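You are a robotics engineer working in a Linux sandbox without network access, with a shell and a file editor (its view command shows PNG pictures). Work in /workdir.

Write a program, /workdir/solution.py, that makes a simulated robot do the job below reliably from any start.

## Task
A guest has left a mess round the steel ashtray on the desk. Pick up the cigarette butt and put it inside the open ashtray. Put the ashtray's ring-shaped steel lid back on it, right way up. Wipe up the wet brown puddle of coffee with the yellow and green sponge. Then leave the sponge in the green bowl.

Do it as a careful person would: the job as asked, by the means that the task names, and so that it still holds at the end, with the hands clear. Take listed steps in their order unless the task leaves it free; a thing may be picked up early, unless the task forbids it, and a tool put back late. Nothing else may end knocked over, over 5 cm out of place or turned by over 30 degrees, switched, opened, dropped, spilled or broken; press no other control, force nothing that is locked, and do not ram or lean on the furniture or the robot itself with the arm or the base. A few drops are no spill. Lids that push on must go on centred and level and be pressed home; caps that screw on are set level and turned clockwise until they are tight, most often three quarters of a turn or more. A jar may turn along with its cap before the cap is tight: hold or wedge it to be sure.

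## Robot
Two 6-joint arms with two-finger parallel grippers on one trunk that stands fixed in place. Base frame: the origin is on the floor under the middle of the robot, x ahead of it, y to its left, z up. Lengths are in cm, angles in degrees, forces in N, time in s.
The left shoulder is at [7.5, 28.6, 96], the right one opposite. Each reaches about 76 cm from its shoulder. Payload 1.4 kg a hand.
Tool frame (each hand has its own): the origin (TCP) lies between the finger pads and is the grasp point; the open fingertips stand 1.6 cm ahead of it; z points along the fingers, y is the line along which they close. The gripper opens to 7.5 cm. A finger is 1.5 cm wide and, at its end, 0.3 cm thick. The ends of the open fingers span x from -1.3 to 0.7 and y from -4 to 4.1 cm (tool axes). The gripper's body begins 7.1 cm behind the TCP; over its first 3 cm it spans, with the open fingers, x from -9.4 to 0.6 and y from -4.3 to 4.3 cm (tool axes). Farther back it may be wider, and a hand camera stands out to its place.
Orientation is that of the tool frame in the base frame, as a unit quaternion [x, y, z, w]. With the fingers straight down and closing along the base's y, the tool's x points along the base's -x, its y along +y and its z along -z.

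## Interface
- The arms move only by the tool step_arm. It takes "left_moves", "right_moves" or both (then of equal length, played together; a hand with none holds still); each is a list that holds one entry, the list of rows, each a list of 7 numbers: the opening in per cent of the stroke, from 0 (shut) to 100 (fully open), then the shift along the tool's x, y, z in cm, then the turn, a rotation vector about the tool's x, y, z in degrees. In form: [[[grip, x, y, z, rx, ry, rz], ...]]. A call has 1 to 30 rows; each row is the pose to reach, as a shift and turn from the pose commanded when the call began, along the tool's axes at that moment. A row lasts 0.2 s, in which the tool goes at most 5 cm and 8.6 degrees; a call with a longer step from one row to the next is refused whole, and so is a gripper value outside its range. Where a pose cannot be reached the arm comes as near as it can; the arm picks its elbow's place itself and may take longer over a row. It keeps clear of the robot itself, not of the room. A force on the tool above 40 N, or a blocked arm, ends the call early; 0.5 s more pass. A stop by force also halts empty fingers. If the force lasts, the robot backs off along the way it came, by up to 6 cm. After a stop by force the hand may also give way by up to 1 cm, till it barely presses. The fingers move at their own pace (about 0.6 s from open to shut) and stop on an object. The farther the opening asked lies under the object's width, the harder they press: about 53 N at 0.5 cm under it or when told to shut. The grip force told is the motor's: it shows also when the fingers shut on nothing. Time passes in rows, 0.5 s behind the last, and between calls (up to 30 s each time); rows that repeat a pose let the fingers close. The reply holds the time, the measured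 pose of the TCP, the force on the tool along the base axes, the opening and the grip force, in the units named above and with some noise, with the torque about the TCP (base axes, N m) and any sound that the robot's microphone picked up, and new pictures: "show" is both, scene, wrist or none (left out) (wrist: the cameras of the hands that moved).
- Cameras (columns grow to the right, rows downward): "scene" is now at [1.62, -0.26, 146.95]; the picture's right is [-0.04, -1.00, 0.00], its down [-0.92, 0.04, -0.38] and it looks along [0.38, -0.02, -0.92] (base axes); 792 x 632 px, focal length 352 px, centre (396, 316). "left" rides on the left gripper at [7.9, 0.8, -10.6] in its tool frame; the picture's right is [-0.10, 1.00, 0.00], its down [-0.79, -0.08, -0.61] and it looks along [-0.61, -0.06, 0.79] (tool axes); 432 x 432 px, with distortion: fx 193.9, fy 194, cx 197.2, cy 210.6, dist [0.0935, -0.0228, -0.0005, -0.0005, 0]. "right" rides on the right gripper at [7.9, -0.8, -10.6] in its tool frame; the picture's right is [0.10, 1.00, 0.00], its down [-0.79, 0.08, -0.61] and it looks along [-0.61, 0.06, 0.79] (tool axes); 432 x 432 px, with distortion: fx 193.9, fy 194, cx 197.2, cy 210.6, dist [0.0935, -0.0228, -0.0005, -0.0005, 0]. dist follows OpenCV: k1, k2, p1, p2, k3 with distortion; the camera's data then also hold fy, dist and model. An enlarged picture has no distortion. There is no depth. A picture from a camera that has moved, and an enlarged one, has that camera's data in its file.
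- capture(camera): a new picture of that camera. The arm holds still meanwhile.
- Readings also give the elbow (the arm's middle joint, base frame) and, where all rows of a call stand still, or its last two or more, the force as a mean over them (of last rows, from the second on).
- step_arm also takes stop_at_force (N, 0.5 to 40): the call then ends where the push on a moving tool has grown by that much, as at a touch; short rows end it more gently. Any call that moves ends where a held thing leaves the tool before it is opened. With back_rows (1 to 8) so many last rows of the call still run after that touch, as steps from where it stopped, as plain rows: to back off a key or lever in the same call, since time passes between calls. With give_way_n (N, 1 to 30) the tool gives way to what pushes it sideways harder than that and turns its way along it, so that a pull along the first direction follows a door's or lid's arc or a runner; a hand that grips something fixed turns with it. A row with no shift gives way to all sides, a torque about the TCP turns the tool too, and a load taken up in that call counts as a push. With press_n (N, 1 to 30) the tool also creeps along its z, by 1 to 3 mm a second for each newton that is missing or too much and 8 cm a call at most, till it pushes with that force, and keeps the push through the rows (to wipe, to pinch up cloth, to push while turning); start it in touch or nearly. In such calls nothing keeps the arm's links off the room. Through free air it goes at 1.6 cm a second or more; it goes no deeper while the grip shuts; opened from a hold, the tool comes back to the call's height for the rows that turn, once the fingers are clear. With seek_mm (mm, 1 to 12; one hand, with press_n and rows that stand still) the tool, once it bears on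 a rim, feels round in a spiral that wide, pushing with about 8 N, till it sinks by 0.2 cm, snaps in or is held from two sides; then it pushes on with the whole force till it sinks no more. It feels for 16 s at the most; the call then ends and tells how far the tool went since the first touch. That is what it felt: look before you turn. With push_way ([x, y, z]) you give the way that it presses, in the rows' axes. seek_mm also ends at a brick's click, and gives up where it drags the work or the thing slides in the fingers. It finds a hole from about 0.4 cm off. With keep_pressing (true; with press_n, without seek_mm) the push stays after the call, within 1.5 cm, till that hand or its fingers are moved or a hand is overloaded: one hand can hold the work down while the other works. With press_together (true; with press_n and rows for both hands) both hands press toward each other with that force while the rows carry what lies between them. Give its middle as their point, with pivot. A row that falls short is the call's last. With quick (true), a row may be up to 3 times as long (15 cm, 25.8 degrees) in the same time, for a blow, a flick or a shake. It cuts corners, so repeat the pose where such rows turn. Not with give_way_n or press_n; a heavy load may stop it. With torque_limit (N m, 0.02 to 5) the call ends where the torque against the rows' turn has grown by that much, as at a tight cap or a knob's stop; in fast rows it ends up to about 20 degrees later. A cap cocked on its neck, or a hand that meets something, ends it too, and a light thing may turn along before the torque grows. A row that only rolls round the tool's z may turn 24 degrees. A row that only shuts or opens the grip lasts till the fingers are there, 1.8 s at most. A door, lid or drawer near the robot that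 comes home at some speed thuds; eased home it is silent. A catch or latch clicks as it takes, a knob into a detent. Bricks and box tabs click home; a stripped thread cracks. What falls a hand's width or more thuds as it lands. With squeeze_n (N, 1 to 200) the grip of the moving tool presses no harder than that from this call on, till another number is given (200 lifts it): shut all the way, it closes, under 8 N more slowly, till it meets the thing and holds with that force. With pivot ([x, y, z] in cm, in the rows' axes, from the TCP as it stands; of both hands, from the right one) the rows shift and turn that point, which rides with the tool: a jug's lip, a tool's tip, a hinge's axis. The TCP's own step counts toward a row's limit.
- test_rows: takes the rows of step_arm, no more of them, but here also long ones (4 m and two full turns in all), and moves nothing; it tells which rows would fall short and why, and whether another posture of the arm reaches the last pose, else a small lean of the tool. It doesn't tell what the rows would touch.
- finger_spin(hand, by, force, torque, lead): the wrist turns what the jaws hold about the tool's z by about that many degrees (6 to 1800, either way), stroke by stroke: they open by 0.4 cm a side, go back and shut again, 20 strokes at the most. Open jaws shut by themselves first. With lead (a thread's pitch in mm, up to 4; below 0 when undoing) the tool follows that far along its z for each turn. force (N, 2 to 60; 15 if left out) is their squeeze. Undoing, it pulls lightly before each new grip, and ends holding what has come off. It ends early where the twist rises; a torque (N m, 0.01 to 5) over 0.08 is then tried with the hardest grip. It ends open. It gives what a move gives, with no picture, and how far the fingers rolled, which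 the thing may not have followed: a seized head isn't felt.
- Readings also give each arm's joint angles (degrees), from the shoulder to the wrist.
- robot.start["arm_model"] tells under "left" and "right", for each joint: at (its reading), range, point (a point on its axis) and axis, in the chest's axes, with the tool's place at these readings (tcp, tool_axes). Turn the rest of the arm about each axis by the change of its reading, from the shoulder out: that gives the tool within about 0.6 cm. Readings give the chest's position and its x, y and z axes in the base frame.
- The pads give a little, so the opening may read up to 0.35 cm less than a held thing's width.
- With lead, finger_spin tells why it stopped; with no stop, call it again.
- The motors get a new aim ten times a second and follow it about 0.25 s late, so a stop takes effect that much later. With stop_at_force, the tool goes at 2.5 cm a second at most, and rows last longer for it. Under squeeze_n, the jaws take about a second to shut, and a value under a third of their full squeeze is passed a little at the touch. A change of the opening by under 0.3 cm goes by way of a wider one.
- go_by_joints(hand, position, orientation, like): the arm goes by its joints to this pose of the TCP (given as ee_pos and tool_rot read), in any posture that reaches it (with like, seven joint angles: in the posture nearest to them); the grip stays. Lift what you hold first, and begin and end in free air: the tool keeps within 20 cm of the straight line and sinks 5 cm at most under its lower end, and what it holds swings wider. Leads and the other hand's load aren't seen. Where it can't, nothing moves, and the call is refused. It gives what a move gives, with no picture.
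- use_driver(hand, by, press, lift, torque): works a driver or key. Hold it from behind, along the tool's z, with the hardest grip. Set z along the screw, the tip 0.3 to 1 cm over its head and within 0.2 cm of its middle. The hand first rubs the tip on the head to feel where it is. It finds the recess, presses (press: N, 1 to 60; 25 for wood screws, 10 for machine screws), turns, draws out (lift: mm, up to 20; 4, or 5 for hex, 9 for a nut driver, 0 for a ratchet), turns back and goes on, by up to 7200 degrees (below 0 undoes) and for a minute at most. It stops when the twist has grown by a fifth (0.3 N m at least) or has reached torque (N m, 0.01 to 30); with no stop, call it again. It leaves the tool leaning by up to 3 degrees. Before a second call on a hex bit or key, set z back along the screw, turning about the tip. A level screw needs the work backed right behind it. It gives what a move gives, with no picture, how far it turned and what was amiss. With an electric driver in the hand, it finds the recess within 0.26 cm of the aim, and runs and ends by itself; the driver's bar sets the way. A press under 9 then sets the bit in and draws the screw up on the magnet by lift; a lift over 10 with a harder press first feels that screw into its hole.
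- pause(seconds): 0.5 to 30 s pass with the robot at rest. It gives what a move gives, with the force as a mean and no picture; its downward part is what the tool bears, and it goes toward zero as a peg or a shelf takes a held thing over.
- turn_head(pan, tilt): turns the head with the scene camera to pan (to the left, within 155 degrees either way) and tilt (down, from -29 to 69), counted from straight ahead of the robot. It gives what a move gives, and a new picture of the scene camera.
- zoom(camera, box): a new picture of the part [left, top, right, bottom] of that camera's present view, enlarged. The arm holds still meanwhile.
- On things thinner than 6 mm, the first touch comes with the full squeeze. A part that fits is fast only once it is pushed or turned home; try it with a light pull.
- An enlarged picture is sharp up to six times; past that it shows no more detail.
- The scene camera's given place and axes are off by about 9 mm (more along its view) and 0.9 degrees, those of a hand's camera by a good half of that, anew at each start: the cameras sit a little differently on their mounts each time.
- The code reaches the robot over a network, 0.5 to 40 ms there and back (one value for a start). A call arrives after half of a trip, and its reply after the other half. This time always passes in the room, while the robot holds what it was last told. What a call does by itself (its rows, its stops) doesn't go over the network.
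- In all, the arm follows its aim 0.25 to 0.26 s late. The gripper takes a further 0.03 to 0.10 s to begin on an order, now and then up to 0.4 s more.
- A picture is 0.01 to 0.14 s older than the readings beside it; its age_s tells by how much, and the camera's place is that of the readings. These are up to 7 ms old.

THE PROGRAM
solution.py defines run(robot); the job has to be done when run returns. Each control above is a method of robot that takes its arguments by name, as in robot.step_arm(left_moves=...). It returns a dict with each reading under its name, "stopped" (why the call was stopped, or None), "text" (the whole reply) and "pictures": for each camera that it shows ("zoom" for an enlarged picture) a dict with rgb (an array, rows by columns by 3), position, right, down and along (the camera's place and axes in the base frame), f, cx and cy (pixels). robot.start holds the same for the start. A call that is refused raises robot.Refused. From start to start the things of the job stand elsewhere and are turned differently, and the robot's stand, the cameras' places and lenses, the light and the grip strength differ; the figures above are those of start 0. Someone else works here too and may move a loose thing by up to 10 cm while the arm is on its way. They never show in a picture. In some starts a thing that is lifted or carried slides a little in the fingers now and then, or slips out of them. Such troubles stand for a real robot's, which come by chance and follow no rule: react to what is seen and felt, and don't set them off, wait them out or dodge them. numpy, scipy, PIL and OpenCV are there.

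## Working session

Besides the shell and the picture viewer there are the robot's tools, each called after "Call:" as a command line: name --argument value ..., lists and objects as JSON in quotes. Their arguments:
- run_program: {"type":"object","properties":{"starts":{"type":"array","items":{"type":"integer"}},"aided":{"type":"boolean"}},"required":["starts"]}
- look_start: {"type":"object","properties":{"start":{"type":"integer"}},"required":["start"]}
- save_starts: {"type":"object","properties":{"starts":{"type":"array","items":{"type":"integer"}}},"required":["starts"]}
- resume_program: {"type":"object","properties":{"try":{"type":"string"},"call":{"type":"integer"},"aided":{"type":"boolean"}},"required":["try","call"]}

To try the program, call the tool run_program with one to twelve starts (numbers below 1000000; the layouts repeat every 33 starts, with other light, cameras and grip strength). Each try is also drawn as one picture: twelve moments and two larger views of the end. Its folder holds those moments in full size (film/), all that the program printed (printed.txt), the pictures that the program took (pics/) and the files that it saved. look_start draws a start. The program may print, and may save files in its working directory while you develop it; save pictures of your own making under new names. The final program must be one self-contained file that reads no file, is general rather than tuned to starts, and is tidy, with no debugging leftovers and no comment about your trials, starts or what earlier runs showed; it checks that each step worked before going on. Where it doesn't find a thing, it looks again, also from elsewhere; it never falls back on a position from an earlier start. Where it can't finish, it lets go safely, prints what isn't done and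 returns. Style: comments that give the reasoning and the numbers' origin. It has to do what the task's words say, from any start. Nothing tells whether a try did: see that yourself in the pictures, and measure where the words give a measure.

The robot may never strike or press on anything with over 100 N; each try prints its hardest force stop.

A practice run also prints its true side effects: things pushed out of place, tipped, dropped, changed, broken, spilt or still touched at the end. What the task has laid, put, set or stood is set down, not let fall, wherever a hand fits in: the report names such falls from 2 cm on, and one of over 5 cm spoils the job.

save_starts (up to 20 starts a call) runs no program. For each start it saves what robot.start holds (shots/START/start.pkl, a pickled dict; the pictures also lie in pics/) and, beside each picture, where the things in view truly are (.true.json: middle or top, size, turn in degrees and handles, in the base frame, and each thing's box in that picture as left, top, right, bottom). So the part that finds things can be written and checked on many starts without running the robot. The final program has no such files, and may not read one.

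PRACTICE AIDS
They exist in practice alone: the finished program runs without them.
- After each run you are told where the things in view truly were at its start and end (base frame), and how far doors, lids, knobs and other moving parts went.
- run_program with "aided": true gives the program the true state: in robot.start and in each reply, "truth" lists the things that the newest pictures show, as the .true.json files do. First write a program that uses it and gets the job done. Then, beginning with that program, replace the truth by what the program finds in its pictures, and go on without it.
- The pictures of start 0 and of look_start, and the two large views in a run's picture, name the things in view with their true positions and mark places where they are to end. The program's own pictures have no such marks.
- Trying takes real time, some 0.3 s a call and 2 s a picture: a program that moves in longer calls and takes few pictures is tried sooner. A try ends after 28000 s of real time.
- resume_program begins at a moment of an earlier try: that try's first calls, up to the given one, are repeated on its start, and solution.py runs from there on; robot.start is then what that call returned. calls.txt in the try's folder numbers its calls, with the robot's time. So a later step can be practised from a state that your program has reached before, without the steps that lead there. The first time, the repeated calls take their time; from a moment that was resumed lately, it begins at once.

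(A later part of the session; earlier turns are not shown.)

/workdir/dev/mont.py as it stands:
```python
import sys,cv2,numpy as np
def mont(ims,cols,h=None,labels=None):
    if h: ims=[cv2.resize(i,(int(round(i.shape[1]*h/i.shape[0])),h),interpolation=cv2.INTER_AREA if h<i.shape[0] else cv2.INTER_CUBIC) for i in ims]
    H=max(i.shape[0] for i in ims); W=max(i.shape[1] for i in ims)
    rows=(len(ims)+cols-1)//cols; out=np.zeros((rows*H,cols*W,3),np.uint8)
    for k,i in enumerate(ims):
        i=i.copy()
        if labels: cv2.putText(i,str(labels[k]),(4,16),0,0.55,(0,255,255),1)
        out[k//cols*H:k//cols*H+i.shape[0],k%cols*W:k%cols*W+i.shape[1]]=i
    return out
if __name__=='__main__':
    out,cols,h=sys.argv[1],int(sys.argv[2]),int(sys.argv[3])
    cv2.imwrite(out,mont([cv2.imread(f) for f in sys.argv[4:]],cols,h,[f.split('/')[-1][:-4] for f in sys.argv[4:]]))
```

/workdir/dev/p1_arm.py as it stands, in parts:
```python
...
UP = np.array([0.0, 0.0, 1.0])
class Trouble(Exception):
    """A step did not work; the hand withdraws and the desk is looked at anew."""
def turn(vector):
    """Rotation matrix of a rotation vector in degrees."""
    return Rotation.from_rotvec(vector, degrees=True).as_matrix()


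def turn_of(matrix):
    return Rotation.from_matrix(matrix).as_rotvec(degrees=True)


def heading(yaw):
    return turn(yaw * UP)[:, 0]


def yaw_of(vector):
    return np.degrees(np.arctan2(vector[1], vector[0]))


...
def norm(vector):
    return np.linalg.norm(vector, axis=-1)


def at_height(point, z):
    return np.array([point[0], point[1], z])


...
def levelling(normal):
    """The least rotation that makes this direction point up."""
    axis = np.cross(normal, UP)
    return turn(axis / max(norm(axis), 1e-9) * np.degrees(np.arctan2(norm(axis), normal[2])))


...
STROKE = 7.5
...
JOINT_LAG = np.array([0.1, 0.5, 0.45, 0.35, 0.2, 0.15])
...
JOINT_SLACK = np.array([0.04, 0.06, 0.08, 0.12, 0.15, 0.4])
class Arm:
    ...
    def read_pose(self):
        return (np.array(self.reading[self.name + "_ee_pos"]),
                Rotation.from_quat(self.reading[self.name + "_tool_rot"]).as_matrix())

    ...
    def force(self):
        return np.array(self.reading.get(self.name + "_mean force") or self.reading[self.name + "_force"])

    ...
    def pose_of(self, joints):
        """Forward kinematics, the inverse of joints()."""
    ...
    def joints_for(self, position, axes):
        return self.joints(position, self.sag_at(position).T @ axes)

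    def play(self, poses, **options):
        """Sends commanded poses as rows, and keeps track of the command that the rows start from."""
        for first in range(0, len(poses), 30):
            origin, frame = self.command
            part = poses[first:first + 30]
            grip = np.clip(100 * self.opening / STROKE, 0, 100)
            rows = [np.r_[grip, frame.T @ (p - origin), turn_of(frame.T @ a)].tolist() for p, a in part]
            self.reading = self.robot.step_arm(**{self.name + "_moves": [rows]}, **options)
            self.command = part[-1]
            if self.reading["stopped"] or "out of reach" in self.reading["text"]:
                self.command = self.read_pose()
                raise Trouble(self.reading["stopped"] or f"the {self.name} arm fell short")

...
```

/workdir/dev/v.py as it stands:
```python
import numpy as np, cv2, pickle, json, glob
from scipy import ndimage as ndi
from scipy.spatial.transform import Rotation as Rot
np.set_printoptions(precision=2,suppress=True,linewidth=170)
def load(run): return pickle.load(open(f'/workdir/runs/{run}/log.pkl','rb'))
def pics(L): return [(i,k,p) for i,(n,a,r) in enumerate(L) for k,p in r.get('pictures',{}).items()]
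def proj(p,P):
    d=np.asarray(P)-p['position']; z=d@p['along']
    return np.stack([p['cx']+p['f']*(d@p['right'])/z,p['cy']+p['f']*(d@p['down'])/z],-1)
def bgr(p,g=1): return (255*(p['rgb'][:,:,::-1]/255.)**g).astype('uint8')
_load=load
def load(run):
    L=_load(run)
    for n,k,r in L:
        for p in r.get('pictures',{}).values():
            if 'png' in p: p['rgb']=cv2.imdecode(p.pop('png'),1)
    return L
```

Call:
run_program --starts '[4,7]' --aided true

```text
start 4: the program ran to its end; ended at 180 s after 144 calls; force stops 0; side effects: sponge was laid on the spill, not wiped over it; picture: runs/005_start4/film.png
truly, at the start (base frame, cm): cigarette butt middle [50.3, -5.5, 75.4], turned 47.0 degrees; corner ashtray middle [59.8, -0.3, 76.7], turned -29.0 degrees; corner ashtray lid middle [37.2, 8.3, 75.7], turned 172.0 degrees; sponge middle [40.2, 34.1, 76.6]; slop bowl middle [58.2, 24.5, 78.5], turned -27.0 degrees; yellow flask middle [3.7, -50.7, 82.8], turned 180.0 degrees; right desk drawer middle [48.4, -31.2, 64.1], slid to 0.0 (shut 0.0, open 29.0); middle desk drawer middle [48.0, 8.5, 63.8], slid to 0.0 (shut 0.0, open 29.0)
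truly, at the end (base frame, cm): cigarette butt middle [50.3, -5.5, 75.4], turned 47.0 degrees; corner ashtray middle [59.8, -0.3, 76.7], turned -29.0 degrees; corner ashtray lid middle [37.2, 8.3, 75.7], turned 172.0 degrees; sponge middle [40.2, 34.1, 76.6]; slop bowl middle [58.2, 24.5, 78.5], turned -27.0 degrees; right desk drawer middle [48.4, -31.2, 64.1], slid to 0.0 (shut 0.0, open 29.0); used napkin middle [77.7, -0.6, 77.0], its own corners [[70.5, -1.0, 78.7], [77.1, 5.7, 75.3], [85.0, -0.5, 75.1], [79.2, -3.9, 82.4]], 58% lying open; coiled handset cord middle [102.0, -42.1, 103.0]; middle desk drawer middle [48.0, 8.5, 63.8], slid to 0.0 (shut 0.0, open 29.0)
truly, parts that move: right desk drawer slides from 0 (shut) to 290 (open) mm: 0 at the start, 0 to 0 on the way, 0 at the end; middle desk drawer slides from 0 (shut) to 290 (open) mm: 0 at the start, 0 to 0 on the way, 0 at the end; socket switch turns from -7 (shut) to 7 (open) degrees: -7 at the start, -7 to -7 on the way, -7 at the end

start 7: the program crashed; ended at 186 s after 152 calls; force stops 0; side effects: sponge was laid on the spill, not wiped over it; picture: runs/005_start7/film.png
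truly, at the start (base frame, cm): cigarette butt middle [36.6, -20.9, 75.4], turned 44.0 degrees; corner ashtray middle [57.9, -12.2, 76.7], turned -115.0 degrees; corner ashtray lid middle [41.5, -1.7, 75.7], turned 101.0 degrees; sponge middle [39.5, 29.0, 76.6]; slop bowl middle [67.5, 31.5, 78.9], turned -106.0 degrees
truly, at the end (base frame, cm): cigarette butt middle [36.6, -20.9, 75.4], turned 44.0 degrees; corner ashtray middle [57.9, -12.2, 76.7], turned -115.0 degrees; corner ashtray lid middle [41.5, -1.7, 75.7], turned 101.0 degrees; sponge middle [39.5, 29.0, 76.6]; slop bowl middle [67.5, 31.5, 78.9], turned -106.0 degrees; right desk drawer middle [53.4, -31.2, 64.1], slid to 0.0 (shut 0.0, open 29.0); used napkin middle [82.7, -0.6, 77.0], its own corners [[75.5, -1.0, 78.7], [82.1, 5.7, 75.3], [90.0, -0.5, 75.1], [84.2, -3.9, 82.4]], 58% lying open
truly, parts that move: right desk drawer slides from 0 (shut) to 290 (open) mm: 0 at the start, 0 to 0 on the way, 0 at the end; socket switch turns from -7 (shut) to 7 (open) degrees: -7 at the start, -7 to -7 on the way, -7 at the end
Traceback (most recent call last):
  File "solution.py", line 213, in run
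    try: _run(P())
         ~~~~^^^^^
  File "solution.py", line 196, in run
    a.move(p+[0,0,4],R)
    ~~~~~~^^^^^^^^^^^^^
  File "solution.py", line 164, in move
    self.play(poses + poses[-1:] * 2)
    ~~~~~~~~~^^^^^^^^^^^^^^^^^^^^^^^^
  File "solution.py", line 145, in play
    self.reading = self.robot.step_arm(**{self.name + "_moves": [rows]}, **options)
                   ~~~~~~~~~~~~~~~~~~~^^^^^^^^^^^^^^^^^^^^^^^^^^^^^^^^^^^^^^^^^^^^^
  File "solution.py", line 208, in f
    r=getattr(robot,n)(**k); log.append((n,k,r)); return r
Refused: row 1 steps farther than a row can; nothing moved
```

```bash
cd /workdir; awk '!/  d /|| $3<=77.5' runs/005_start4/notes.txt | tr -s ' ' | cut -c1-110; grep -v '  d ' runs/005_start7/notes.txt | head -26 | tr -s ' '; grep '  d ' runs/005_start7/notes.txt | tail -12 | tr -s ' '
```

```text
3 move 42 0 0 [-0.04 0.13 0.14] [-0.05 0.09 0.02] [-11.2 40.26 92.21 47.53 0. -11.2 ]
7 settle [0.1 0.21 0.12 0.14 0.12]
11 settle [0.3 0.21 0.15 0.15 0.14]
15 settle [0.7 0.19 0.14 0.21 0.17]
19 settle [0.86 0.08 0.08 0.04 0.24]
26 d 77.5 [-0.15 0.05 77.41] -0.36 [-3.44 0.53 1.49]
27 d 77.25 [ 0.11 -0.06 77.21] -0.24 [-3.03 0.59 1.1 ]
28 d 77.0 [-0.16 0.04 76.87] -0.33 [-2.65 0.09 1.56]
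29 d 76.75 [ 0.09 0.02 76.84] -0.29 [-5.52 1.1 1.13]
30 d 76.5 [ 0.11 0.03 76.61] -0.44 [-5.07 0.69 2.69]
31 d 76.25 [ 0.11 -0.02 76.57] -1.01 [ 3.22 -0.89 4.41]
32 d 76.0 [ 0.1 -0.04 76.52] -1.53 [-1.02 0.16 7.04]
35 move 44 -70 0 [ 0.04 0.06 -0.32] [0.03 0. 0.08] [-17.08 40.54 91.72 47.75 0. 52.92]
39 settle [0.09 0.06 0.05 0.05 0.03]
43 settle [0.3 0.17 0.13 0.11 0.44]
47 settle [0.52 0.1 0.08 0.13 0.21]
51 settle [0.54 0.25 0.1 0.18 0.21]
57 d 77.5 [-0.12 0.07 77.31] -0.36 [0.07 0.07 1.36]
58 d 77.25 [-0.11 -0.04 77.29] -0.21 [-4.66 1.54 0.99]
59 d 77.0 [ 0.44 -0.11 77.03] -0.27 [ 0.33 -0.3 0.59]
60 d 76.75 [ 0.16 -0.1 76.89] -0.58 [ 0.27 -0.59 2.55]
61 d 76.5 [ 0.23 -0.04 76.84] -0.93 [ 0.62 -0.84 4.89]
62 d 76.25 [ 0.25 -0.05 76.81] -1.47 [ 5.55 -2.19 7.59]
65 move 42 -10 35 [-0.04 -0.04 -0.11] [-0.04 -0.07 -0.17] [-13.01 17.74 134.66 -7.37 1.73 -2.47]
69 settle [0.19 0.12 0.11 0.1 0.1 ]
73 settle [0.25 0.08 0.09 0.04 0.1 ]
77 settle [0.22 0.07 0.14 0.07 0.19]
81 settle [0.32 0.12 0.04 0.06 0.14]
86 d 77.5 [-0.15 0.1 77.49] -0.42 [-2.47 -0.45 8. ]
89 move 55 -10 35 [ 0.08 -0.07 0.11] [-0.03 -0.07 -0.1 ] [-9.17 39.15 99.05 6.8 -0.47 0.68]
93 settle [0.13 0.1 0.03 0.12 0.08]
97 settle [0.82 0.45 0.1 0.21 0.19]
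101 settle [0.55 0.22 0.35 0.12 0.24]
105 settle [0.88 0.68 0.22 0.23 0.18]
112 d 77.5 [-0.05 -0.03 77.57] -0.57 [-6.55 1.69 2.53]
113 d 77.25 [ 0. 0.01 77.54] -0.72 [-5.51 0.74 4.68]
114 d 77.0 [-0.02 0.07 77.45] -1.63 [-1.88 0.11 9.06]
117 move 66 -8 40 [ 0.03 -0.07 0.19] [ 0.05 -0.11 0.33] [-7.54 59.08 63.97 16.96 -0.3 0.35]
121 settle [0.35 0.21 0.29 0.19 0.19]
125 settle [0.51 0.5 0.25 0.19 0.21]
129 settle [0.33 0.07 0.08 0.09 0.11]
133 settle [0.87 0.12 0.05 0.05 0.07]
141 d 77.5 [ 0.03 0.01 77.73] -0.6 [-7.04 0.61 1.59]
142 d 77.25 [ 0.09 -0.12 77.69] -1.03 [-9.87 1.27 3.55]
143 d 77.0 [ 0.14 -0.05 77.6 ] -2.03 [ 2.69 -0.59 7.25]
144 cpu 0.88
3 move 42 0 0 [0.1 0.06 0.07] [0.02 0.08 0.03] [-11.2 40.26 92.21 47.53 0. -11.2 ]
7 settle [0.09 0.06 0.04 0.04 0.04]
11 settle [0.23 0.08 0.22 0.2 0.18]
15 settle [0.74 0.25 0.32 0.26 0.2 ]
19 settle [0.82 0.11 0.1 0.15 0.09]
36 move 44 -70 0 [-0.04 0.07 -0.32] [ 0.13 -0.04 -0.02] [-17.08 40.54 91.72 47.75 0. 52.92]
40 settle [0.14 0.38 0.18 0.32 0.33]
44 settle [0.56 0.12 0.02 0.02 0.02]
48 settle [0.61 0.21 0.11 0.2 0.16]
52 settle [0.69 0.05 0.2 0.11 0.11]
68 move 42 -10 35 [-0.11 -0.06 -0.16] [-0.26 -0.02 -0.07] [-13.01 17.74 134.66 -7.37 1.73 -2.47]
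72 settle [0.27 0.11 0.24 0.2 0.1 ]
76 settle [0.38 0.14 0.19 0.11 0.1 ]
80 settle [0.12 0.47 0.17 0.18 0.06]
84 settle [0.46 0.2 0.06 0.39 0.13]
94 move 55 -10 35 [-0.05 -0.08 0.16] [-0.19 -0.07 0.04] [-9.17 39.15 99.05 6.8 -0.47 0.68]
98 settle [0.21 0.37 0.15 0.17 0.07]
102 settle [0.73 0.14 0.1 0.21 0.2 ]
106 settle [0.79 0.18 0.4 0.12 0.07]
110 settle [0.76 0.39 0.28 0.03 0.1 ]
123 move 66 -8 40 [-0.02 -0.15 0.42] [ 0.11 -0.15 0.41] [-7.54 59.08 63.97 16.96 -0.3 0.35]
127 settle [0.45 0.17 0.15 0.14 0.44]
131 settle [0.64 0.4 0.29 0.38 0.24]
135 settle [0.33 0.23 0.07 0.06 0.06]
139 settle [0.8 0.34 0.15 0.13 0.37]
151 Traceback (most recent call last):
117 d 77.5 [ 0.1 -0.06 77.47] -0.28 [-3.57 0.85 0.99]
118 d 77.25 [ 0.14 0.08 77.41] -0.75 [-0.98 0.27 2.63]
119 d 77.0 [ 0.12 -0.07 77.36] -1.11 [-0.85 0.58 5.08]
120 d 76.75 [ 0.11 0.06 77.33] -1.68 [0.1 0.1 7.74]
144 d 78.5 [-0.03 0.02 78.59] -0.95 [-0.22 0.24 2.46]
145 d 78.25 [-0.05 -0.02 78.02] -0.48 [-8.39 0.6 1.49]
146 d 78.0 [ 0.21 -0.07 78.22] -0.53 [-8.97 1.37 1.43]
147 d 77.75 [ 0.05 -0.07 77.84] -0.89 [ 0.93 -0.27 1.53]
148 d 77.5 [-0.07 0. 77.53] -0.92 [ 2.29 -0.45 2.95]
149 d 77.25 [-0.09 -0.08 77.51] -1.02 [-9.76 1.3 3.4 ]
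150 d 77.0 [ 0.02 0.04 77.47] -1.49 [-11.23 1.35 4.63]
151 d 76.75 [ 0.06 -0.04 77.39] -2.42 [ 1.36 -0.45 9.24]
```

```bash
cd /workdir/dev; python3 - <<'E'
s=open('p1_arm.py').read()
i=s.index('    def play(self')
s=s[:i]+'''    def strain(self, position, axes):
        """0 for an easy pose, about 1 for an awkward one, infinite beyond the joints' ranges.

        A nearly straight elbow wanders by centimetres, so it counts long before its stop.
        """
        _, _, elbow, pitch, sideways, roll = self.joints_for(position, axes)
        if not 32 < elbow < 160 or abs(pitch) > 84 or abs(sideways) > 60 or abs(roll) > 112:
            return np.inf
        return (max(0, 60 - elbow) / 15) ** 2 + (max(0, abs(roll) - 90) / 15) ** 2 + (max(0, abs(pitch) - 72) / 8) ** 2

    def play(self, path, rest=2, **options):
        """Sends joint commands as rows, and keeps track of the pose that the rows count from."""
        poses, before = [], self.joints(*self.command)
        for joints in path:
            (p, a), (q, b) = self.pose_of(before), self.pose_of(joints)
            count = int(max(norm(q - p) / 4.2, norm(turn_of(a.T @ b)) / 7.5)) + 1    # a row's limits
            poses += [self.pose_of(before + (joints - before) * (i + 1) / count) for i in range(count)]
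            before = joints
        poses += (poses[-1:] or [self.command]) * rest
        grip = np.clip(100 * self.opening / STROKE, 0, 100)
        for first in range(0, len(poses), 30):
            origin, frame = self.command
            part = poses[first:first + 30]
            rows = [np.r_[grip, frame.T @ (p - origin), turn_of(frame.T @ a)].tolist() for p, a in part]
            self.reading = self.robot.step_arm(**{self.name + "_moves": [rows]}, **options)
            self.command = part[-1]
            if self.reading["stopped"] or "out of reach" in self.reading["text"]:
                note('STOP', self.reading['text'])
                self.reading, why = self.robot.pause(seconds=0.5), self.reading["stopped"]
                self.command = self.read_pose()
                raise Trouble(why or f"the {self.name} arm fell short")

    def grip(self, opening, squeeze=None):
        self.opening = opening
        self.play([], rest=3 if squeeze is None else 8, **({} if squeeze is None else {"squeeze_n": squeeze}))

    def line(self, start, here, position, axes, pace):
        """Joint commands along a straight line, eased at its ends, each joint led by its lag."""
        there = self.joints_for(position, axes)
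        frames = [self.pose_of(here + (there - here) * s)[1] for s in np.linspace(0, 1, 9)]
        angle = 8 * max(norm(turn_of(a.T @ b)) for a, b in zip(frames, frames[1:]))
        count = int(1.3 * max(norm(position - start) / pace, angle / 6.5)) + 1
        even = np.arange(1, count + 1) / count
        path, before = [], here
        for s in even - 0.3 * np.sin(2 * np.pi * even) / (2 * np.pi):
            joints = self.joints(start + (position - start) * s, self.pose_of(here + (there - here) * s)[1])
            path.append(joints + np.clip(count * (joints - before), -JOINT_LAG, JOINT_LAG))
            before = joints
        return path

    def move(self, position, axes=None, pace=3.0):
        """Goes straight there, at most pace cm a row."""
        axes = self.axes if axes is None else axes
        self.play(self.line(self.position, self.joints(*self.read_pose()), position, axes, pace))

    def settle(self, position, axes, within=0.15):
        """Small corrections: each joint that is off gets the lead that it needs to break loose."""
        goal = self.joints_for(position, axes)
        for _ in range(8):
            if norm((position - self.position) * [1, 1, 0.5]) < within and norm(turn_of(axes @ self.axes.T)) < 1.2:
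                break
            here, command = self.joints(*self.read_pose()), self.joints(*self.command)
            way = np.sign(goal - here)
            led = goal + way * np.maximum(way * (command - here), 0.7 * JOINT_LAG)
            self.play([np.where(abs(goal - here) > JOINT_SLACK, led, command)])

    def lower(self, position, axes, force=4.2):
        """Sinks in small steps over this place, down to its height at most; True if it met something.

        Sinking freely, friction reads as up to 3.5 N upward, and a joint may stick for a step or
        two. So a touch is a greater force together with a stall.
        """
        aim = self.position[2]
        heights = [aim]
        lead = self.joints(*self.command) - self.joints_for(at_height(position, aim), axes)
        while heights[-1] > position[2] and aim > position[2] - 3:
            aim -= 0.3
            self.play([self.joints_for(at_height(position, aim), axes) + lead])
            heights.append(self.position[2])
            note('   lower', aim, self.position - at_height(position, 0), self.force)
            if self.force[2] > force + 4 or (self.force[2] > force and heights[-3:][0] - heights[-1] < 0.22 and len(heights) > 2):
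                return True
        return heights[-1] > position[2]
'''
open('p1_arm.py','w').write(s)
E
cat > p2_vis.py <<'E'


# ---------------------------------------------------------------- the things' shapes
# Measured in enlarged pictures: (radius, height above the foot) in cm.

class Round:
    """A turned thing. An edge is (profile, outer, reach): where the profile's outer or inner
    contour shows, up to so many degrees round from the side that faces the camera."""

    def __init__(self, radius, height, edges):
        self.radius, self.height, self.edges = radius, height, edges
        self.body = np.array([radius * heading(a) + z * UP for a in range(0, 360, 15) for z in (0, height)])

    def outline(self, eye):
        """Points and tangents of the edges seen from the eye, in the thing's own frame."""
        points, tangents = [], []
        for profile, outer, reach in self.edges:
            angles = np.arange(-177.5, 180, 5)
            angles = np.radians(angles[abs(angles) <= reach])
            profile = np.array(profile)
            slope = (profile[:, 0] - norm(eye[:2]) * np.cos(angles)[:, None]) / np.maximum(eye[2] - profile[:, 1], 0.1)
            r, z = profile[np.argmax(slope if outer else -slope, axis=1)].T
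            angles += np.arctan2(eye[1], eye[0])
            points.append(np.c_[r * np.cos(angles), r * np.sin(angles), z])
            tangents.append(np.c_[-np.sin(angles), np.cos(angles), 0 * z])
        return np.vstack(points), np.vstack(tangents)


class Block:
    """The sponge: a block with rounded corners, long along x. Its outline is that of the green layer."""

    def __init__(self, length, width, height, corner, layer):
        self.length, self.width, self.height, self.layer = length, width, height, layer
        core = np.array([length / 2 - corner, width / 2 - corner, 0])
        self.radius = norm(core) + corner
        rim = [(core * np.sign(heading(a)), heading(a)) for a in range(15, 360, 30)]
        for s in np.linspace(-1, 1, 16):
            rim += [(core * [s, side, 0], np.array([0, side, 0])) for side in (-1, 1)]
            rim += [(core * [side, s, 0], np.array([side, 0, 0])) for side in (-1, 1)]
        self.normals = np.array([n for _, n in rim])
        self.rim = np.array([p for p, _ in rim]) + corner * self.normals
        self.body = np.vstack([self.rim[::2], self.rim[::2] + height * UP])

    def outline(self, eye):
        facing = ((eye - self.rim) * self.normals).sum(axis=1) > 0
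        return self.rim + np.outer(self.height - self.layer * facing, UP), np.cross(UP, self.normals)


LID = Round(5.05, 1.5, [([(5.05, 0.02), (4.96, 0.9), (4.0, 1.42)], True, 180),
                        ([(4.09, 1.39)], True, 130),
                        ([(4.34, 1.0)], True, 80),
                        ([(2.13, 1.53), (2.09, 1.18), (1.96, 0.84)], False, 180)])
ASHTRAY = Round(4.65, 3.4, [([(4.54, 3.4)], True, 180),
                            ([(3.2, 0.05), (3.82, 0.46), (4.4, 0.91), (4.6, 1.21), (4.68, 1.97)], True, 85)])
BOWL = Round(5.75, 7.0, [([(5.74, 6.98)], True, 180),
                         ([(5.36, 6.96)], True, 180),
                         ([(3.2, 0.05), (4.2, 0.62), (4.76, 1.22), (5.48, 3.67), (5.74, 6.82)], True, 85)])
SPONGE = Block(9.0, 6.0, 3.2, 0.8, 0.6)
BUTT = Round(1.6, 0.7, [])


class Thing:
    """A shape at a place: the middle of its foot, and its axes."""

    def __init__(self, shape, foot, axes=np.eye(3), score=0.0):
        self.shape, self.foot, self.axes, self.score = shape, np.array(foot, float), axes, score

    @property
    def tilt(self):
        return np.degrees(np.arccos(min(1, self.axes[2, 2])))

    @property
    def yaw(self):
        return yaw_of(self.axes[:, 0])

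    @property
    def body(self):
        return self.foot + self.shape.body @ self.axes.T

    def moved(self, shift, axes=np.eye(3)):
        """The thing turned about the origin, then shifted: takes it out of a frame at that pose."""
        return Thing(self.shape, shift + axes @ self.foot, axes @ self.axes, self.score)

    def relative_to(self, position, axes):
        return self.moved(-axes.T @ position, axes.T)


# ---------------------------------------------------------------- pictures

class View:
    """An enlarged (so undistorted) picture with its camera."""

    def __init__(self, picture, origin, axes, white):
        self.rgb, self.origin, self.axes, self.white = picture["rgb"], origin, axes, white
        self.matrix = np.array([[picture["f"], 0, picture["cx"]], [0, picture["f"], picture["cy"]], [0, 0, 1]]) @ axes.T
        self.hidden = np.zeros(self.rgb.shape[:2], np.uint8)

    def pixels(self, points):
        image = (points - self.origin) @ self.matrix.T
        return image[..., :2] / np.maximum(image[..., 2:], 0.5)

    def rays(self, pixels):
        return np.c_[pixels, np.ones(len(pixels))] @ np.linalg.inv(self.matrix).T

    def on_plane(self, pixels, z):
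        rays = self.rays(pixels)
        return self.origin + rays * (z - self.origin[2]) / np.minimum(rays[:, 2:], -1e-3)

    def sample(self, image, points):
        """The image's values where these points show; 0 outside the picture."""
        return ndimage.map_coordinates(image, self.pixels(points).T[::-1], order=0)

    def hide(self, points):
        """Leaves out what lies behind this convex body."""
        cv2.fillConvexPoly(self.hidden, cv2.convexHull(self.pixels(points).round().astype(np.int32)), 1)

    def colours(self):
        """Log red, and log red/green and green/blue against the desk's: free of light and cast."""
        red, green, blue = np.log(cv2.GaussianBlur(self.rgb.astype(np.float32), (0, 0), 0.8) + 4).transpose(2, 0, 1)
        return red, red - green - self.white[0], green - blue - self.white[1]

    def balance(self, points):
        """Takes the desk's colour from these points, most of which must show bare desk."""
        seen = self.sample(1 - self.hidden, points) > 0
        self.white += [np.median(self.sample(c, points[seen])) for c in self.colours()[1:]]

    def edges(self, shape):
        """Thin, sharp edges as vectors at twice their angle, so that either contrast counts alike.

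        Steel mirrors the room and the arm casts shadows, but such slopes are broad: they are taken off.
        """
        if shape is SPONGE:
            image, faint = cv2.GaussianBlur(np.clip(self.colours()[1], -0.45, -0.05), (0, 0), 1.0), 0.015
        else:
            image, faint = cv2.GaussianBlur(np.log(self.rgb.mean(axis=2) + 15), (0, 0), 1.0), 0.008
        gx, gy = (cv2.Sobel(image.astype(np.float32), cv2.CV_32F, i, 1 - i) / 8 for i in (1, 0))
        slope = np.hypot(gx, gy) + 1e-9
        nx, ny = gx / slope, gy / slope
        v, u = np.indices(slope.shape, dtype=np.float32)

        def beside(d):
            return sum(cv2.remap(g, u + d * nx, v + d * ny, cv2.INTER_LINEAR) * n for g, n in ((gx, nx), (gy, ny)))

        sharp = np.maximum(slope - np.maximum(beside(3) + beside(-3), 0) / 2, 0)
        sharp *= (slope >= beside(1)) & (slope >= beside(-1)) & (cv2.dilate(self.hidden, np.ones((7, 7))) == 0)
        weight = sharp ** 2 / (sharp ** 2 + faint ** 2)
        return np.dstack([weight * (nx * nx - ny * ny), weight * 2 * nx * ny])


def smoothed(edges, blur):
    """Blurred so that a full edge still counts 1 on its crest."""
    return cv2.GaussianBlur(edges, (0, 0), blur) * np.float32(2.5 * blur)


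def doubled(normals):
    x, y = np.moveaxis(normals / norm(normals)[..., None], -1, 0)
    return np.stack([x * x - y * y, 2 * x * y], axis=-1)


def outline_normals(view, points, tangents):
    along = view.pixels(points + 0.05 * tangents) - view.pixels(points)
    return along[..., ::-1] * [1, -1] / np.maximum(norm(along), 1e-9)[..., None]


def fit(view, guess, across, depth, tilt):
    """The pose near the guess at which the thing's outline lies best on the picture's edges.

    across and depth (cm, to the line of sight) and tilt (degrees) tell how unsure the guess is.
    Many random poses are improved side by side on ever less blurred edges. The score is the
    share of the visible outline that lies on an edge.
    """
    edges, random = view.edges(guess.shape), np.random.default_rng(0)
    sight = levelling((view.origin - guess.foot) / norm(view.origin - guess.foot))
    spread = np.array([across, across, depth, tilt, tilt, max(tilt, 3) if guess.shape is SPONGE else 0.01])

    def posed(x):
        return Thing(guess.shape, guess.foot + x[:3] @ sight, guess.axes @ turn(x[3:]))

    def pixels(poses):
        matrices = (view.matrix @ guess.axes @ turn(poses[:, 3:])).astype(np.float32)
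        shifts = ((guess.foot + poses[:, :3] @ sight - view.origin) @ view.matrix.T).astype(np.float32)
        image = (matrices.reshape(-1, 3) @ points.T.astype(np.float32)).reshape(len(poses), 3, -1) + shifts[:, :, None]
        return image[:, 0] / image[:, 2], image[:, 1] / image[:, 2]

    def scores(poses):
        match = cv2.remap(field, *pixels(poses), cv2.INTER_LINEAR).reshape(len(poses), -1) @ doubled(normals).ravel()
        return match / visible - 0.004 * ((poses / spread) ** 2).sum(axis=1)

    poses, best = random.normal(size=(20000, 6)) * spread, np.zeros(6)
    for blur, keep in ((4, 200), (2.5, 80), (1.6, 25), (1.1, 6), (1.1, 3)):
        thing = posed(best)
        points, tangents = guess.shape.outline(thing.axes.T @ (view.origin - thing.foot))
        placed = thing.foot + points @ thing.axes.T
        normals = outline_normals(view, placed, tangents @ thing.axes.T)
        visible = max(view.sample(1 - view.hidden, placed).sum(), len(points) / 3)
        # Steps are scaled so that each moves the outline by about the blur, whichever way it goes.
        nudged = np.stack(pixels(best + 0.05 * np.r_[np.zeros((1, 6)), np.eye(6)]), axis=-1)
        effect = ((nudged[1:] - nudged[0]) * normals).sum(axis=-1) / 0.05
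        scale = np.linalg.cholesky(np.linalg.inv(effect @ effect.T / len(points) / blur ** 2 + np.diag(spread ** -2.0)))
        field = smoothed(edges, blur)
        poses = poses[np.argsort(-scores(poses))[:keep]]
        for step in (0.8, 0.6, 0.5, 0.4, 0.3, 0.2, 0.15):
            trials = poses[:, None] + step * random.normal(size=(keep, 2400 // keep, 6)) @ scale.T
            trials[:, 0] = poses
            marks = scores(trials.reshape(-1, 6)).reshape(keep, -1)
            poses = trials[np.arange(keep), marks.argmax(axis=1)]
        best = poses[marks.max(axis=1).argmax()]
    thing = posed(best)
    thing.score = marks.max()
    show(view, thing, guess, (across, depth, tilt))
    return thing


def likely_places(view, shape, grid):
    """The three places of the grid where an upright round thing's outline matches best."""
    field, marks = smoothed(view.edges(shape), 1.3), np.zeros(grid.shape[:2])
    for rows in np.array_split(np.arange(grid.shape[0]), 4):
        for columns in np.array_split(np.arange(grid.shape[1]), 8):
            feet = grid[np.ix_(rows, columns)].reshape(-1, 3)
            points, tangents = shape.outline(view.origin - feet.mean(axis=0))
            ways = doubled(outline_normals(view, feet.mean(axis=0) + points, tangents))
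            found = cv2.remap(field, view.pixels(feet[:, None] + points).astype(np.float32), None, cv2.INTER_LINEAR)
            marks[np.ix_(rows, columns)] = (found * ways).sum(axis=2).mean(axis=1).reshape(len(rows), -1)
    peaks = np.argwhere(marks == ndimage.maximum_filter(marks, 25))
    return sorted((Thing(shape, grid[i, j], score=marks[i, j]) for i, j in peaks), key=lambda t: -t.score)[:3]


class Patch:
    """A connected part of a mask, laid on a level plane."""

    def __init__(self, view, mask, z):
        self.mask = mask
        contour = cv2.findContours(mask.astype(np.uint8), cv2.RETR_EXTERNAL, cv2.CHAIN_APPROX_NONE)[0][0][:, 0]
        self.border = view.on_plane(contour, z)
        flat = self.border[:, :2].astype(np.float32)
        self.area = cv2.contourArea(flat)
        middle, sides, angle = cv2.minAreaRect(flat)
        self.middle, self.length, self.width = at_height(middle, z), max(sides), min(sides)
        self.yaw = angle + (90 if sides[1] > sides[0] else 0)


def patches(view, mask, z, least=12):
    count, labels, stats, _ = cv2.connectedComponentsWithStats((mask & (view.hidden == 0)).astype(np.uint8))
    return [Patch(view, labels == i, z) for i in range(1, count) if stats[i, cv2.CC_STAT_AREA] >= least]


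# Colours as (log red/green, log green/blue) against the desk: the butt's filter (0.35, 0.7) and as
# bright as the desk, coffee (0.5, 0.8) and half as bright, the sponge's green (-0.6, 0.4) and yellow
# (0.1, 0.8), the bowl (-0.2, 0.05). The limits below lie about halfway between them.

def find_butts(view, desk):
    """Butts lying on a plane at that height, the likeliest first: an orange filter with a white end."""
    red, warm, yellow = view.colours()
    found = []
    for patch in patches(view, (warm > 0.2) & (yellow > 0.35) & (red > np.log(30)), desk + BUTT.height / 2):
        if not (0.9 < patch.length < 3.6 and 0.25 < patch.width < 1.6):
            continue
        around = patch.middle + 2.5 * np.array([heading(a) for a in range(0, 360, 10)])
        lit = view.sample(red * (view.hidden == 0), around)
        brightness = np.percentile(red[patch.mask], 70) - np.median(lit[lit > 0]) if lit.any() else 0
        blue = red - warm - yellow
        ends = [view.sample(blue, patch.middle + np.outer(np.linspace(1.1, 1.7, 7), heading(patch.yaw + a))).max()
                for a in (0, 180)]
        yaw = patch.yaw + 180 * np.argmax(ends)
        note('   butt?', patch.middle, patch.length, patch.width, brightness, np.array(ends), np.median(warm[patch.mask]), np.median(yellow[patch.mask]))
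        if brightness > -0.25:
            score = min(brightness, 0) + min(np.ptp(ends), 0.3) - 0.3 * abs(patch.length - 2)
            # The filter is 2 cm of the 3.2, so the middle lies a little towards the white end.
            found.append(Thing(BUTT, at_height(patch.middle + 0.3 * heading(yaw), desk), turn(yaw * UP), score))
    return sorted(found, key=lambda t: -t.score)


def find_sponges(view, desk):
    """Rough places of a sponge whose foot is at that height, from its green top."""
    _, warm, yellow = view.colours()
    green = ndimage.binary_opening((warm < -0.33) & (yellow > 0.18), iterations=2)
    found = sorted(patches(view, green, desk + SPONGE.height - SPONGE.layer / 2), key=lambda p: -p.area)
    return [Thing(SPONGE, at_height(p.middle, desk), turn(p.yaw * UP), p.area) for p in found if 8 < p.area < 120]


def find_coffee(view, desk):
    """Brown patches on the desk, each with how much darker than the desk round it it is."""
    red, warm, yellow = view.colours()
    found = patches(view, (warm > 0.13) & (yellow > 0.15), desk, least=6)
    for patch in found:
        around = ndimage.binary_dilation(patch.mask, iterations=8) & ~patch.mask
        patch.darkness = np.median(red[around]) - np.median(red[patch.mask])
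        patch.warmth = np.median(warm[patch.mask])
    return found


class Camera:
    """A camera, whose given place can be corrected."""

    def __init__(self, robot, name):
        self.robot, self.name = robot, name
        self.whole = robot.start["pictures"][name]
        self.white = np.zeros(2, np.float32)

    @staticmethod
    def given_pose(picture):
        axes = np.array([picture[key] for key in ("right", "down", "along")]).T
        return np.array(picture["position"]), Rotation.from_matrix(axes).as_matrix()

    def enlarge(self, points, origin, axes):
        """A picture of the part of the view from this pose that holds the points."""
        pixels = View(self.whole, origin, axes, self.white).pixels(points)
        size = np.array(self.whole["rgb"].shape[1::-1])
        low, high = np.clip(pixels.min(axis=0), 0, size), np.clip(pixels.max(axis=0), 0, size)
        half = size * np.clip(((high - low) / size).max(), 1 / 6, 1) / 2
        middle = np.clip((low + high) / 2, half, size - half)
        box = np.r_[middle - half, middle + half].round().astype(int).tolist()
        return self.robot.zoom(camera=self.name, box=box)["pictures"]["zoom"]


def surroundings(points, margin):
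    return (np.atleast_2d(points)[:, None] + margin * np.r_[np.eye(3), -np.eye(3)]).reshape(-1, 3)


class HeadCamera(Camera):
    def __init__(self, robot):
        super().__init__(robot, "scene")
        self.advance = 0.0    # how far along its view it truly lies from its given place

    def point(self, pan, tilt):
        self.whole = self.robot.turn_head(pan=pan, tilt=tilt)["pictures"]["scene"]

    def pose(self, picture):
        origin, axes = self.given_pose(picture)
        return origin + self.advance * axes[:, 2], axes

    def look(self, points):
        picture = self.enlarge(points, *self.pose(self.whole))
        return View(picture, *self.pose(picture), self.white)


# In the tool's frame, with y counted outward from the pad: the point of a finger that shows as
# its tip to the hand's camera, and bodies that enclose the finger's point and its root.
FINGER_TIP = np.array([0.45, 0.18, 1.6])
FINGER_POINT = np.array([[0.55, -0.05, 1.7], [0.55, 0.45, 1.7], [-0.5, -0.05, 1.7], [0.7, 0.95, -0.6],
                         [0.7, -0.05, -7.1], [-5.5, -0.05, -7.1]])
FINGER_ROOT = np.array([[0.7, 0.95, -0.6], [0.7, 3.0, -5.0], [0.7, 3.0, -7.1], [0.7, 0, -7.1], [-5.5, 0, -7.1]])
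PALM = np.array([[x, y, z] for x in (-9.4, -4.4, 0.6) for y in (-5.5, 0, 5.5) for z in (-7.1, -10)])


def finger(points, width, side):
    return (points + [0, width / 2, 0]) * [1, side, 1]


class HandCamera(Camera):
    """Sees things in its arm's own frame: where the readings would have to be to meet them."""

    def __init__(self, robot, arm):
        super().__init__(robot, arm.name)
        self.arm = arm
        (position, axes), (origin, sight) = arm.read_pose(), self.given_pose(self.whole)
        self.given_mount = self.mount = (axes.T @ (origin - position), axes.T @ sight)
        self.calibrated = False

    def look(self, points):
        position, axes = self.arm.position, self.arm.axes
        picture = self.enlarge(points, position + axes @ self.mount[0], axes @ self.mount[1])
        view = View(picture, position + axes @ self.mount[0], axes @ self.mount[1], self.white)
        if self.calibrated:
            for part in [finger(p, self.arm.width, side) for p in (FINGER_POINT, FINGER_ROOT) for side in (-1, 1)] + [PALM]:
                view.hide(position + part @ axes.T)
        return view

    def sight_tips(self):
        """Pairs of a fingertip (tool frame) and the ray to it (camera frame), for those that show clearly."""
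        position, axes = self.arm.position, self.arm.axes
        tips = np.array([finger(FINGER_TIP, self.arm.width, side) for side in (-1, 1)])
        view = self.look(surroundings(position + tips @ axes.T, 2.4))
        grey = cv2.GaussianBlur(view.rgb.mean(axis=2), (0, 0), 0.7)
        scale = norm(np.subtract(*view.pixels(position + tips @ axes.T))) / norm(tips[0] - tips[1])
        pairs = []
        for tip, (u, v) in zip(tips, view.pixels(position + tips @ axes.T).astype(int)):
            reach = int(1.7 * scale)
            left, top = max(u - reach, 0), max(v - reach, 0)
            window = grey[top:v + reach, left:u + reach]
            dark, light = np.percentile(window, 2), np.median(window[:reach])
            labels, _ = ndimage.label(ndimage.binary_opening(window < dark + 0.4 * (light - dark), np.ones((5, 5))))
            if light < 2 * dark or not labels[-1].any():
                continue
            rows, columns = np.nonzero(labels == np.bincount(labels[-1][labels[-1] > 0]).argmax())
            end, point = rows < rows.min() + 0.15 * scale, rows < rows.min() + 0.5 * scale
            note('   tip', rows.min(), point.sum() / scale ** 2, dark, light)
            # The last 0.5 cm of a finger cover about 0.2 square cm; more or less is something behind it.
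            if rows.min() > 0 and 0.14 < point.sum() / scale ** 2 < 0.3:
                ray = view.axes.T @ view.rays([[left + columns[end].mean(), top + rows.min() - 0.5]])[0]
                pairs.append((tip, ray))
        return pairs, view

    def calibrate(self, desk):
        """Finds where the camera sits, from the fingertips at two openings against the desk."""
        pairs = []
        for opening in (STROKE, 4.0):
            self.arm.grip(opening)
            found, view = self.sight_tips()
            pairs += found
        if len(pairs) < 4:
            return False
        tips, rays = np.array(pairs).transpose(1, 0, 2)

        def mount(x):
            return self.given_mount[0] + x[:3], self.given_mount[1] @ turn(x[3:])

        def misfit(x):
            origin, axes = mount(x)
            seen = (tips - origin) @ axes
            # A tip is seen to about 0.002 rad; the mount is off by about 0.5 cm and 0.5 degrees.
            return np.r_[(seen[:, :2] / seen[:, 2:] - rays[:, :2]).ravel() / 0.002, x / 0.5]

        result = least_squares(misfit, np.zeros(6))
        note('mount', self.name, result.x, result.fun[:-6])
        if abs(result.fun).max() < 4:
            self.mount, self.calibrated = mount(result.x), True
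            view.balance(view.on_plane(np.mgrid[10:430:10, 10:170:10].reshape(2, -1).T, desk))
        return self.calibrated
E
cat > log.py <<'E'


_run = run
def overlay(view, thing):
    P,T=thing.shape.outline(thing.axes.T@(view.origin-thing.foot)); uv=view.pixels(thing.foot+P@thing.axes.T)*2+.5
    im=cv2.resize((255*(view.rgb[:,:,::-1]/255.)**.7).astype('uint8'),None,fx=2,fy=2,interpolation=cv2.INTER_CUBIC)
    cs=cv2.findContours(view.hidden,cv2.RETR_LIST,cv2.CHAIN_APPROX_SIMPLE)[0]; cv2.drawContours(im,[c*2 for c in cs],-1,(255,128,0),2)
    for u in np.clip(uv,-5000,5000): cv2.circle(im,(int(round(u[0])),int(round(u[1]))),3,(0,0,255),-1)
    cv2.putText(im,'%.2f'%thing.score,(im.shape[1]-160,50),0,1.8,(0,255,0),3)
    return im
def run(robot):
    import pickle, traceback, builtins, time
    log=[('start',{},robot.start)]; out=open('notes.txt','w'); fits=[]; truth={}
    np.set_printoptions(precision=2,suppress=True,linewidth=200)
    names={id(LID):'corner ashtray lid',id(ASHTRAY):'corner ashtray',id(BOWL):'slop bowl',id(SPONGE):'sponge',id(BUTT):'cigarette butt'}
    class P:
        start=robot.start; Refused=robot.Refused
        def __getattr__(s,n):
            def f(**k):
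                r=getattr(robot,n)(**k); log.append((n,k,r))
                for t in r.get('truth') or []: truth[t['name']]=t
                return r
            return f
    def note(*a): builtins.print(len(log)-1,*[round(float(x),2) if isinstance(x,(float,np.floating)) else x for x in a],file=out,flush=True)
    def pr(*a): note('PRINT',*a); builtins.print(*a)
    def show(view,thing,guess,prior):
        n=names[id(thing.shape)]; t=truth.get(n)
        note('  fit',len(fits),n.split()[-1],'hand' if view.rgb.shape[1]==432 else 'head',thing.foot,'n',np.degrees(thing.axes[:2,2]),'d',thing.foot-guess.foot,'s',thing.score,*(('true',t['centre'],t.get('tilt')) if t else ()))
        cv2.imwrite('fit%03d.jpg'%len(fits),overlay(view,thing),[1,80])
        fits.append(dict(call=len(log)-1,name=n,origin=view.origin,axes=view.axes,white=view.white.copy(),hidden=cv2.imencode('.png',view.hidden)[1],guess=(guess.foot,guess.axes),prior=prior,result=(thing.foot,thing.axes,thing.score),truth=t))
    globals().update(note=note,print=pr,show=show)
    try: _run(P())
    except BaseException: note(traceback.format_exc()); raise
    finally:
        note('cpu',time.process_time())
        for n,k,r in log:
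            for p in r.get('pictures',{}).values(): p['png']=cv2.imencode('.png',p.pop('rgb'))[1]
        pickle.dump(log,open('log.pkl','wb')); pickle.dump(fits,open('fits.pkl','wb'))
E
cat > lib.py <<'E'
import builtins
builtins.note=lambda *a:None
builtins.show=lambda *a:None
import os
src=''.join(open('/workdir/dev/'+f).read() for f in ('p1_arm.py','p2_vis.py','p3_job.py') if os.path.exists('/workdir/dev/'+f))
exec(compile(src+'\nrun=None\n'+open('/workdir/dev/log.py').read(),'sol','exec'))
from v import load,pics,bgr
from mont import mont
import pickle,glob,sys
SH={'corner ashtray lid':LID,'corner ashtray':ASHTRAY,'slop bowl':BOWL,'sponge':SPONGE,'cigarette butt':BUTT}
def viewof(p,white=None): return View(p,*Camera.given_pose(p),np.zeros(2,np.float32) if white is None else white)
def loud(): builtins.note=lambda *a:print(*[round(float(x),2) if isinstance(x,(float,np.floating)) else x for x in a])
E
cat > t1.py <<'E'
from lib import *
import time
grid=np.mgrid[27:80:.35,-50:48:.35,75:76].transpose(1,2,3,0)[:,:,0]; ims=[]; loud()
for s in (1,3,4,7,9,15):
    L=load(f'004_start{s}'); Z=[p for i,k,p in pics(L) if k=='zoom']; T={t['name']:t for n,a,r in L[:6] for t in r.get('truth',[])}
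    v=viewof(Z[0]); v.balance(grid[40:110:4,40:-40:4].reshape(-1,3)); t=time.time()
    for n in list(SH)[:3]:
        print(s,n[-7:],[(round(float(norm((c.foot-T[n]['centre'])[:2])),1),round(float(c.score),2)) for c in likely_places(v,SH[n],grid)])
    b=find_butts(v,75)[0]; print('  ',b.foot-T['cigarette butt']['centre'],round(b.yaw),T['cigarette butt']['yaw'],round(time.time()-t,1))
    print('  ',[(p.middle[:2].round().tolist(),round(p.area,1),round(float(p.darkness),2),round(float(p.warmth),2)) for p in find_coffee(v,75) if p.area>.5])
    c=viewof(Z[4],v.white); g=find_sponges(c,75)[0]; f=fit(c,g,.5,2,2); print('  sponge',g.foot,round(g.score),f.foot,round(f.tilt,1),round(f.score,2)); ims.append(overlay(c,f)[250:1000,400:1200])
cv2.imwrite('a.png',mont(ims,3,400))
E
python3 t1.py
```

```text
1 ray lid [(1.3, 0.74), (18.8, 0.53), (38.0, 0.33)]
1 ashtray [(1.4, 0.86), (21.2, 0.8), (41.0, 0.45)]
1 op bowl [(1.2, 0.86), (36.2, 0.35), (38.9, 0.33)]
   butt? [ 35.51 -18.6   75.35] 1.69 0.6 0.07 [4.9  5.19] 0.29 0.5
   [-0.28  1.27 -0.4 ] -174 -174.0 1.3
   [([61.0, 54.0], 23.1, 0.19, 0.22), ([48.0, 2.0], 39.1, 0.74, 0.47), ([36.0, -19.0], 1.3, -0.02, 0.25)]
  sponge [32.93 13.44 75.  ] 60 [31.11 12.56 79.03] 3.7 0.95
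3 ray lid [(0.2, 0.55), (27.5, 0.48), (29.1, 0.33)]
3 ashtray [(27.6, 0.75), (0.7, 0.72), (36.4, 0.46)]
3 op bowl [(0.5, 0.67), (34.5, 0.34), (13.1, 0.29)]
   butt? [ 48.21 -21.39  75.35] 1.93 0.58 0.08 [4.86 5.3 ] 0.29 0.5
   [-0.52  0.28 -0.4 ] -26 -25.0 1.2
   [([67.0, 41.0], 22.2, 0.2, 0.22), ([54.0, -9.0], 37.4, 0.74, 0.47), ([48.0, -22.0], 1.5, -0.02, 0.26)]
  sponge [39.48 14.17 75.  ] 58 [38.44 13.84 76.86] 1.9 0.88
4 ray lid [(2.5, 0.67), (26.1, 0.55), (28.3, 0.28)]
4 ashtray [(2.2, 0.84), (23.0, 0.77), (39.2, 0.44)]
4 op bowl [(2.4, 0.87), (25.5, 0.34), (25.4, 0.27)]
   butt? [52.2  -5.59 75.35] 1.78 0.68 0.05 [5.33 4.98] 0.28 0.48
   [ 2.11  0.13 -0.4 ] 47 47.0 1.2
   [([65.0, 63.0], 23.5, 0.18, 0.22), ([51.0, 12.0], 39.6, 0.7, 0.44), ([52.0, -6.0], 1.6, -0.03, 0.25), ([43.0, 31.0], 1.6, -0.07, 0.14), ([38.0, 34.0], 0.6, 0.04, 0.14)]
  sponge [42.43 34.32 75.  ] 63 [40.83 32.99 77.9 ] 1.8 0.99
7 ray lid [(0.1, 0.73), (19.6, 0.49), (31.5, 0.32)]
7 ashtray [(20.7, 0.8), (0.4, 0.74), (48.9, 0.45)]
7 op bowl [(1.9, 0.78), (46.2, 0.4), (43.4, 0.34)]
   butt? [ 35.78 -22.08  75.35] 1.96 0.8 0.02 [5.28 4.91] 0.32 0.6
   [-0.6  -0.98 -0.4 ] 44 44.0 1.2
   [([54.0, 11.0], 43.9, 0.84, 0.56), ([39.0, 26.0], 1.6, -0.12, 0.14), ([36.0, -22.0], 1.8, -0.01, 0.29)]
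  sponge [39.21 30.19 75.  ] 67 [36.16 27.52 81.02] 2.0 0.88
9 ray lid [(1.5, 0.61), (27.2, 0.52), (20.7, 0.3)]
9 ashtray [(2.2, 0.87), (24.5, 0.83), (44.0, 0.51)]
9 op bowl [(1.9, 0.84), (37.4, 0.38), (43.4, 0.36)]
   butt? [ 41.33 -29.51  75.35] 1.66 0.65 -0.01 [4.99 5.22] 0.3 0.52
   [ 0.57 -1.76 -0.4 ] -122 -125.0 1.1
   [([74.0, 57.0], 24.0, 0.2, 0.22), ([60.0, 5.0], 41.2, 0.73, 0.47), ([42.0, -30.0], 1.6, 0.03, 0.26)]
  sponge [42.64 25.78 75.  ] 64 [40.01 23.94 79.75] 2.3 0.89
15 ray lid [(1.7, 0.77), (19.7, 0.54), (27.8, 0.31)]
15 ashtray [(23.4, 0.83), (2.3, 0.67), (29.5, 0.4)]
15 op bowl [(2.5, 0.81), (30.6, 0.35), (28.2, 0.29)]
   butt? [ 32.05 -35.57  75.35] 1.9 0.81 0.09 [5.44 5.09] 0.28 0.63
   [-0.95  1.53 -0.4 ] 180 178.0 1.1
   [([60.0, 50.0], 4.5, 0.19, 0.24), ([47.0, 2.0], 38.6, 0.7, 0.48), ([32.0, -36.0], 1.6, -0.05, 0.28)]
  sponge [34.27 13.13 75.  ] 58 [32.69 12.57 78.12] 4.6 0.85
```

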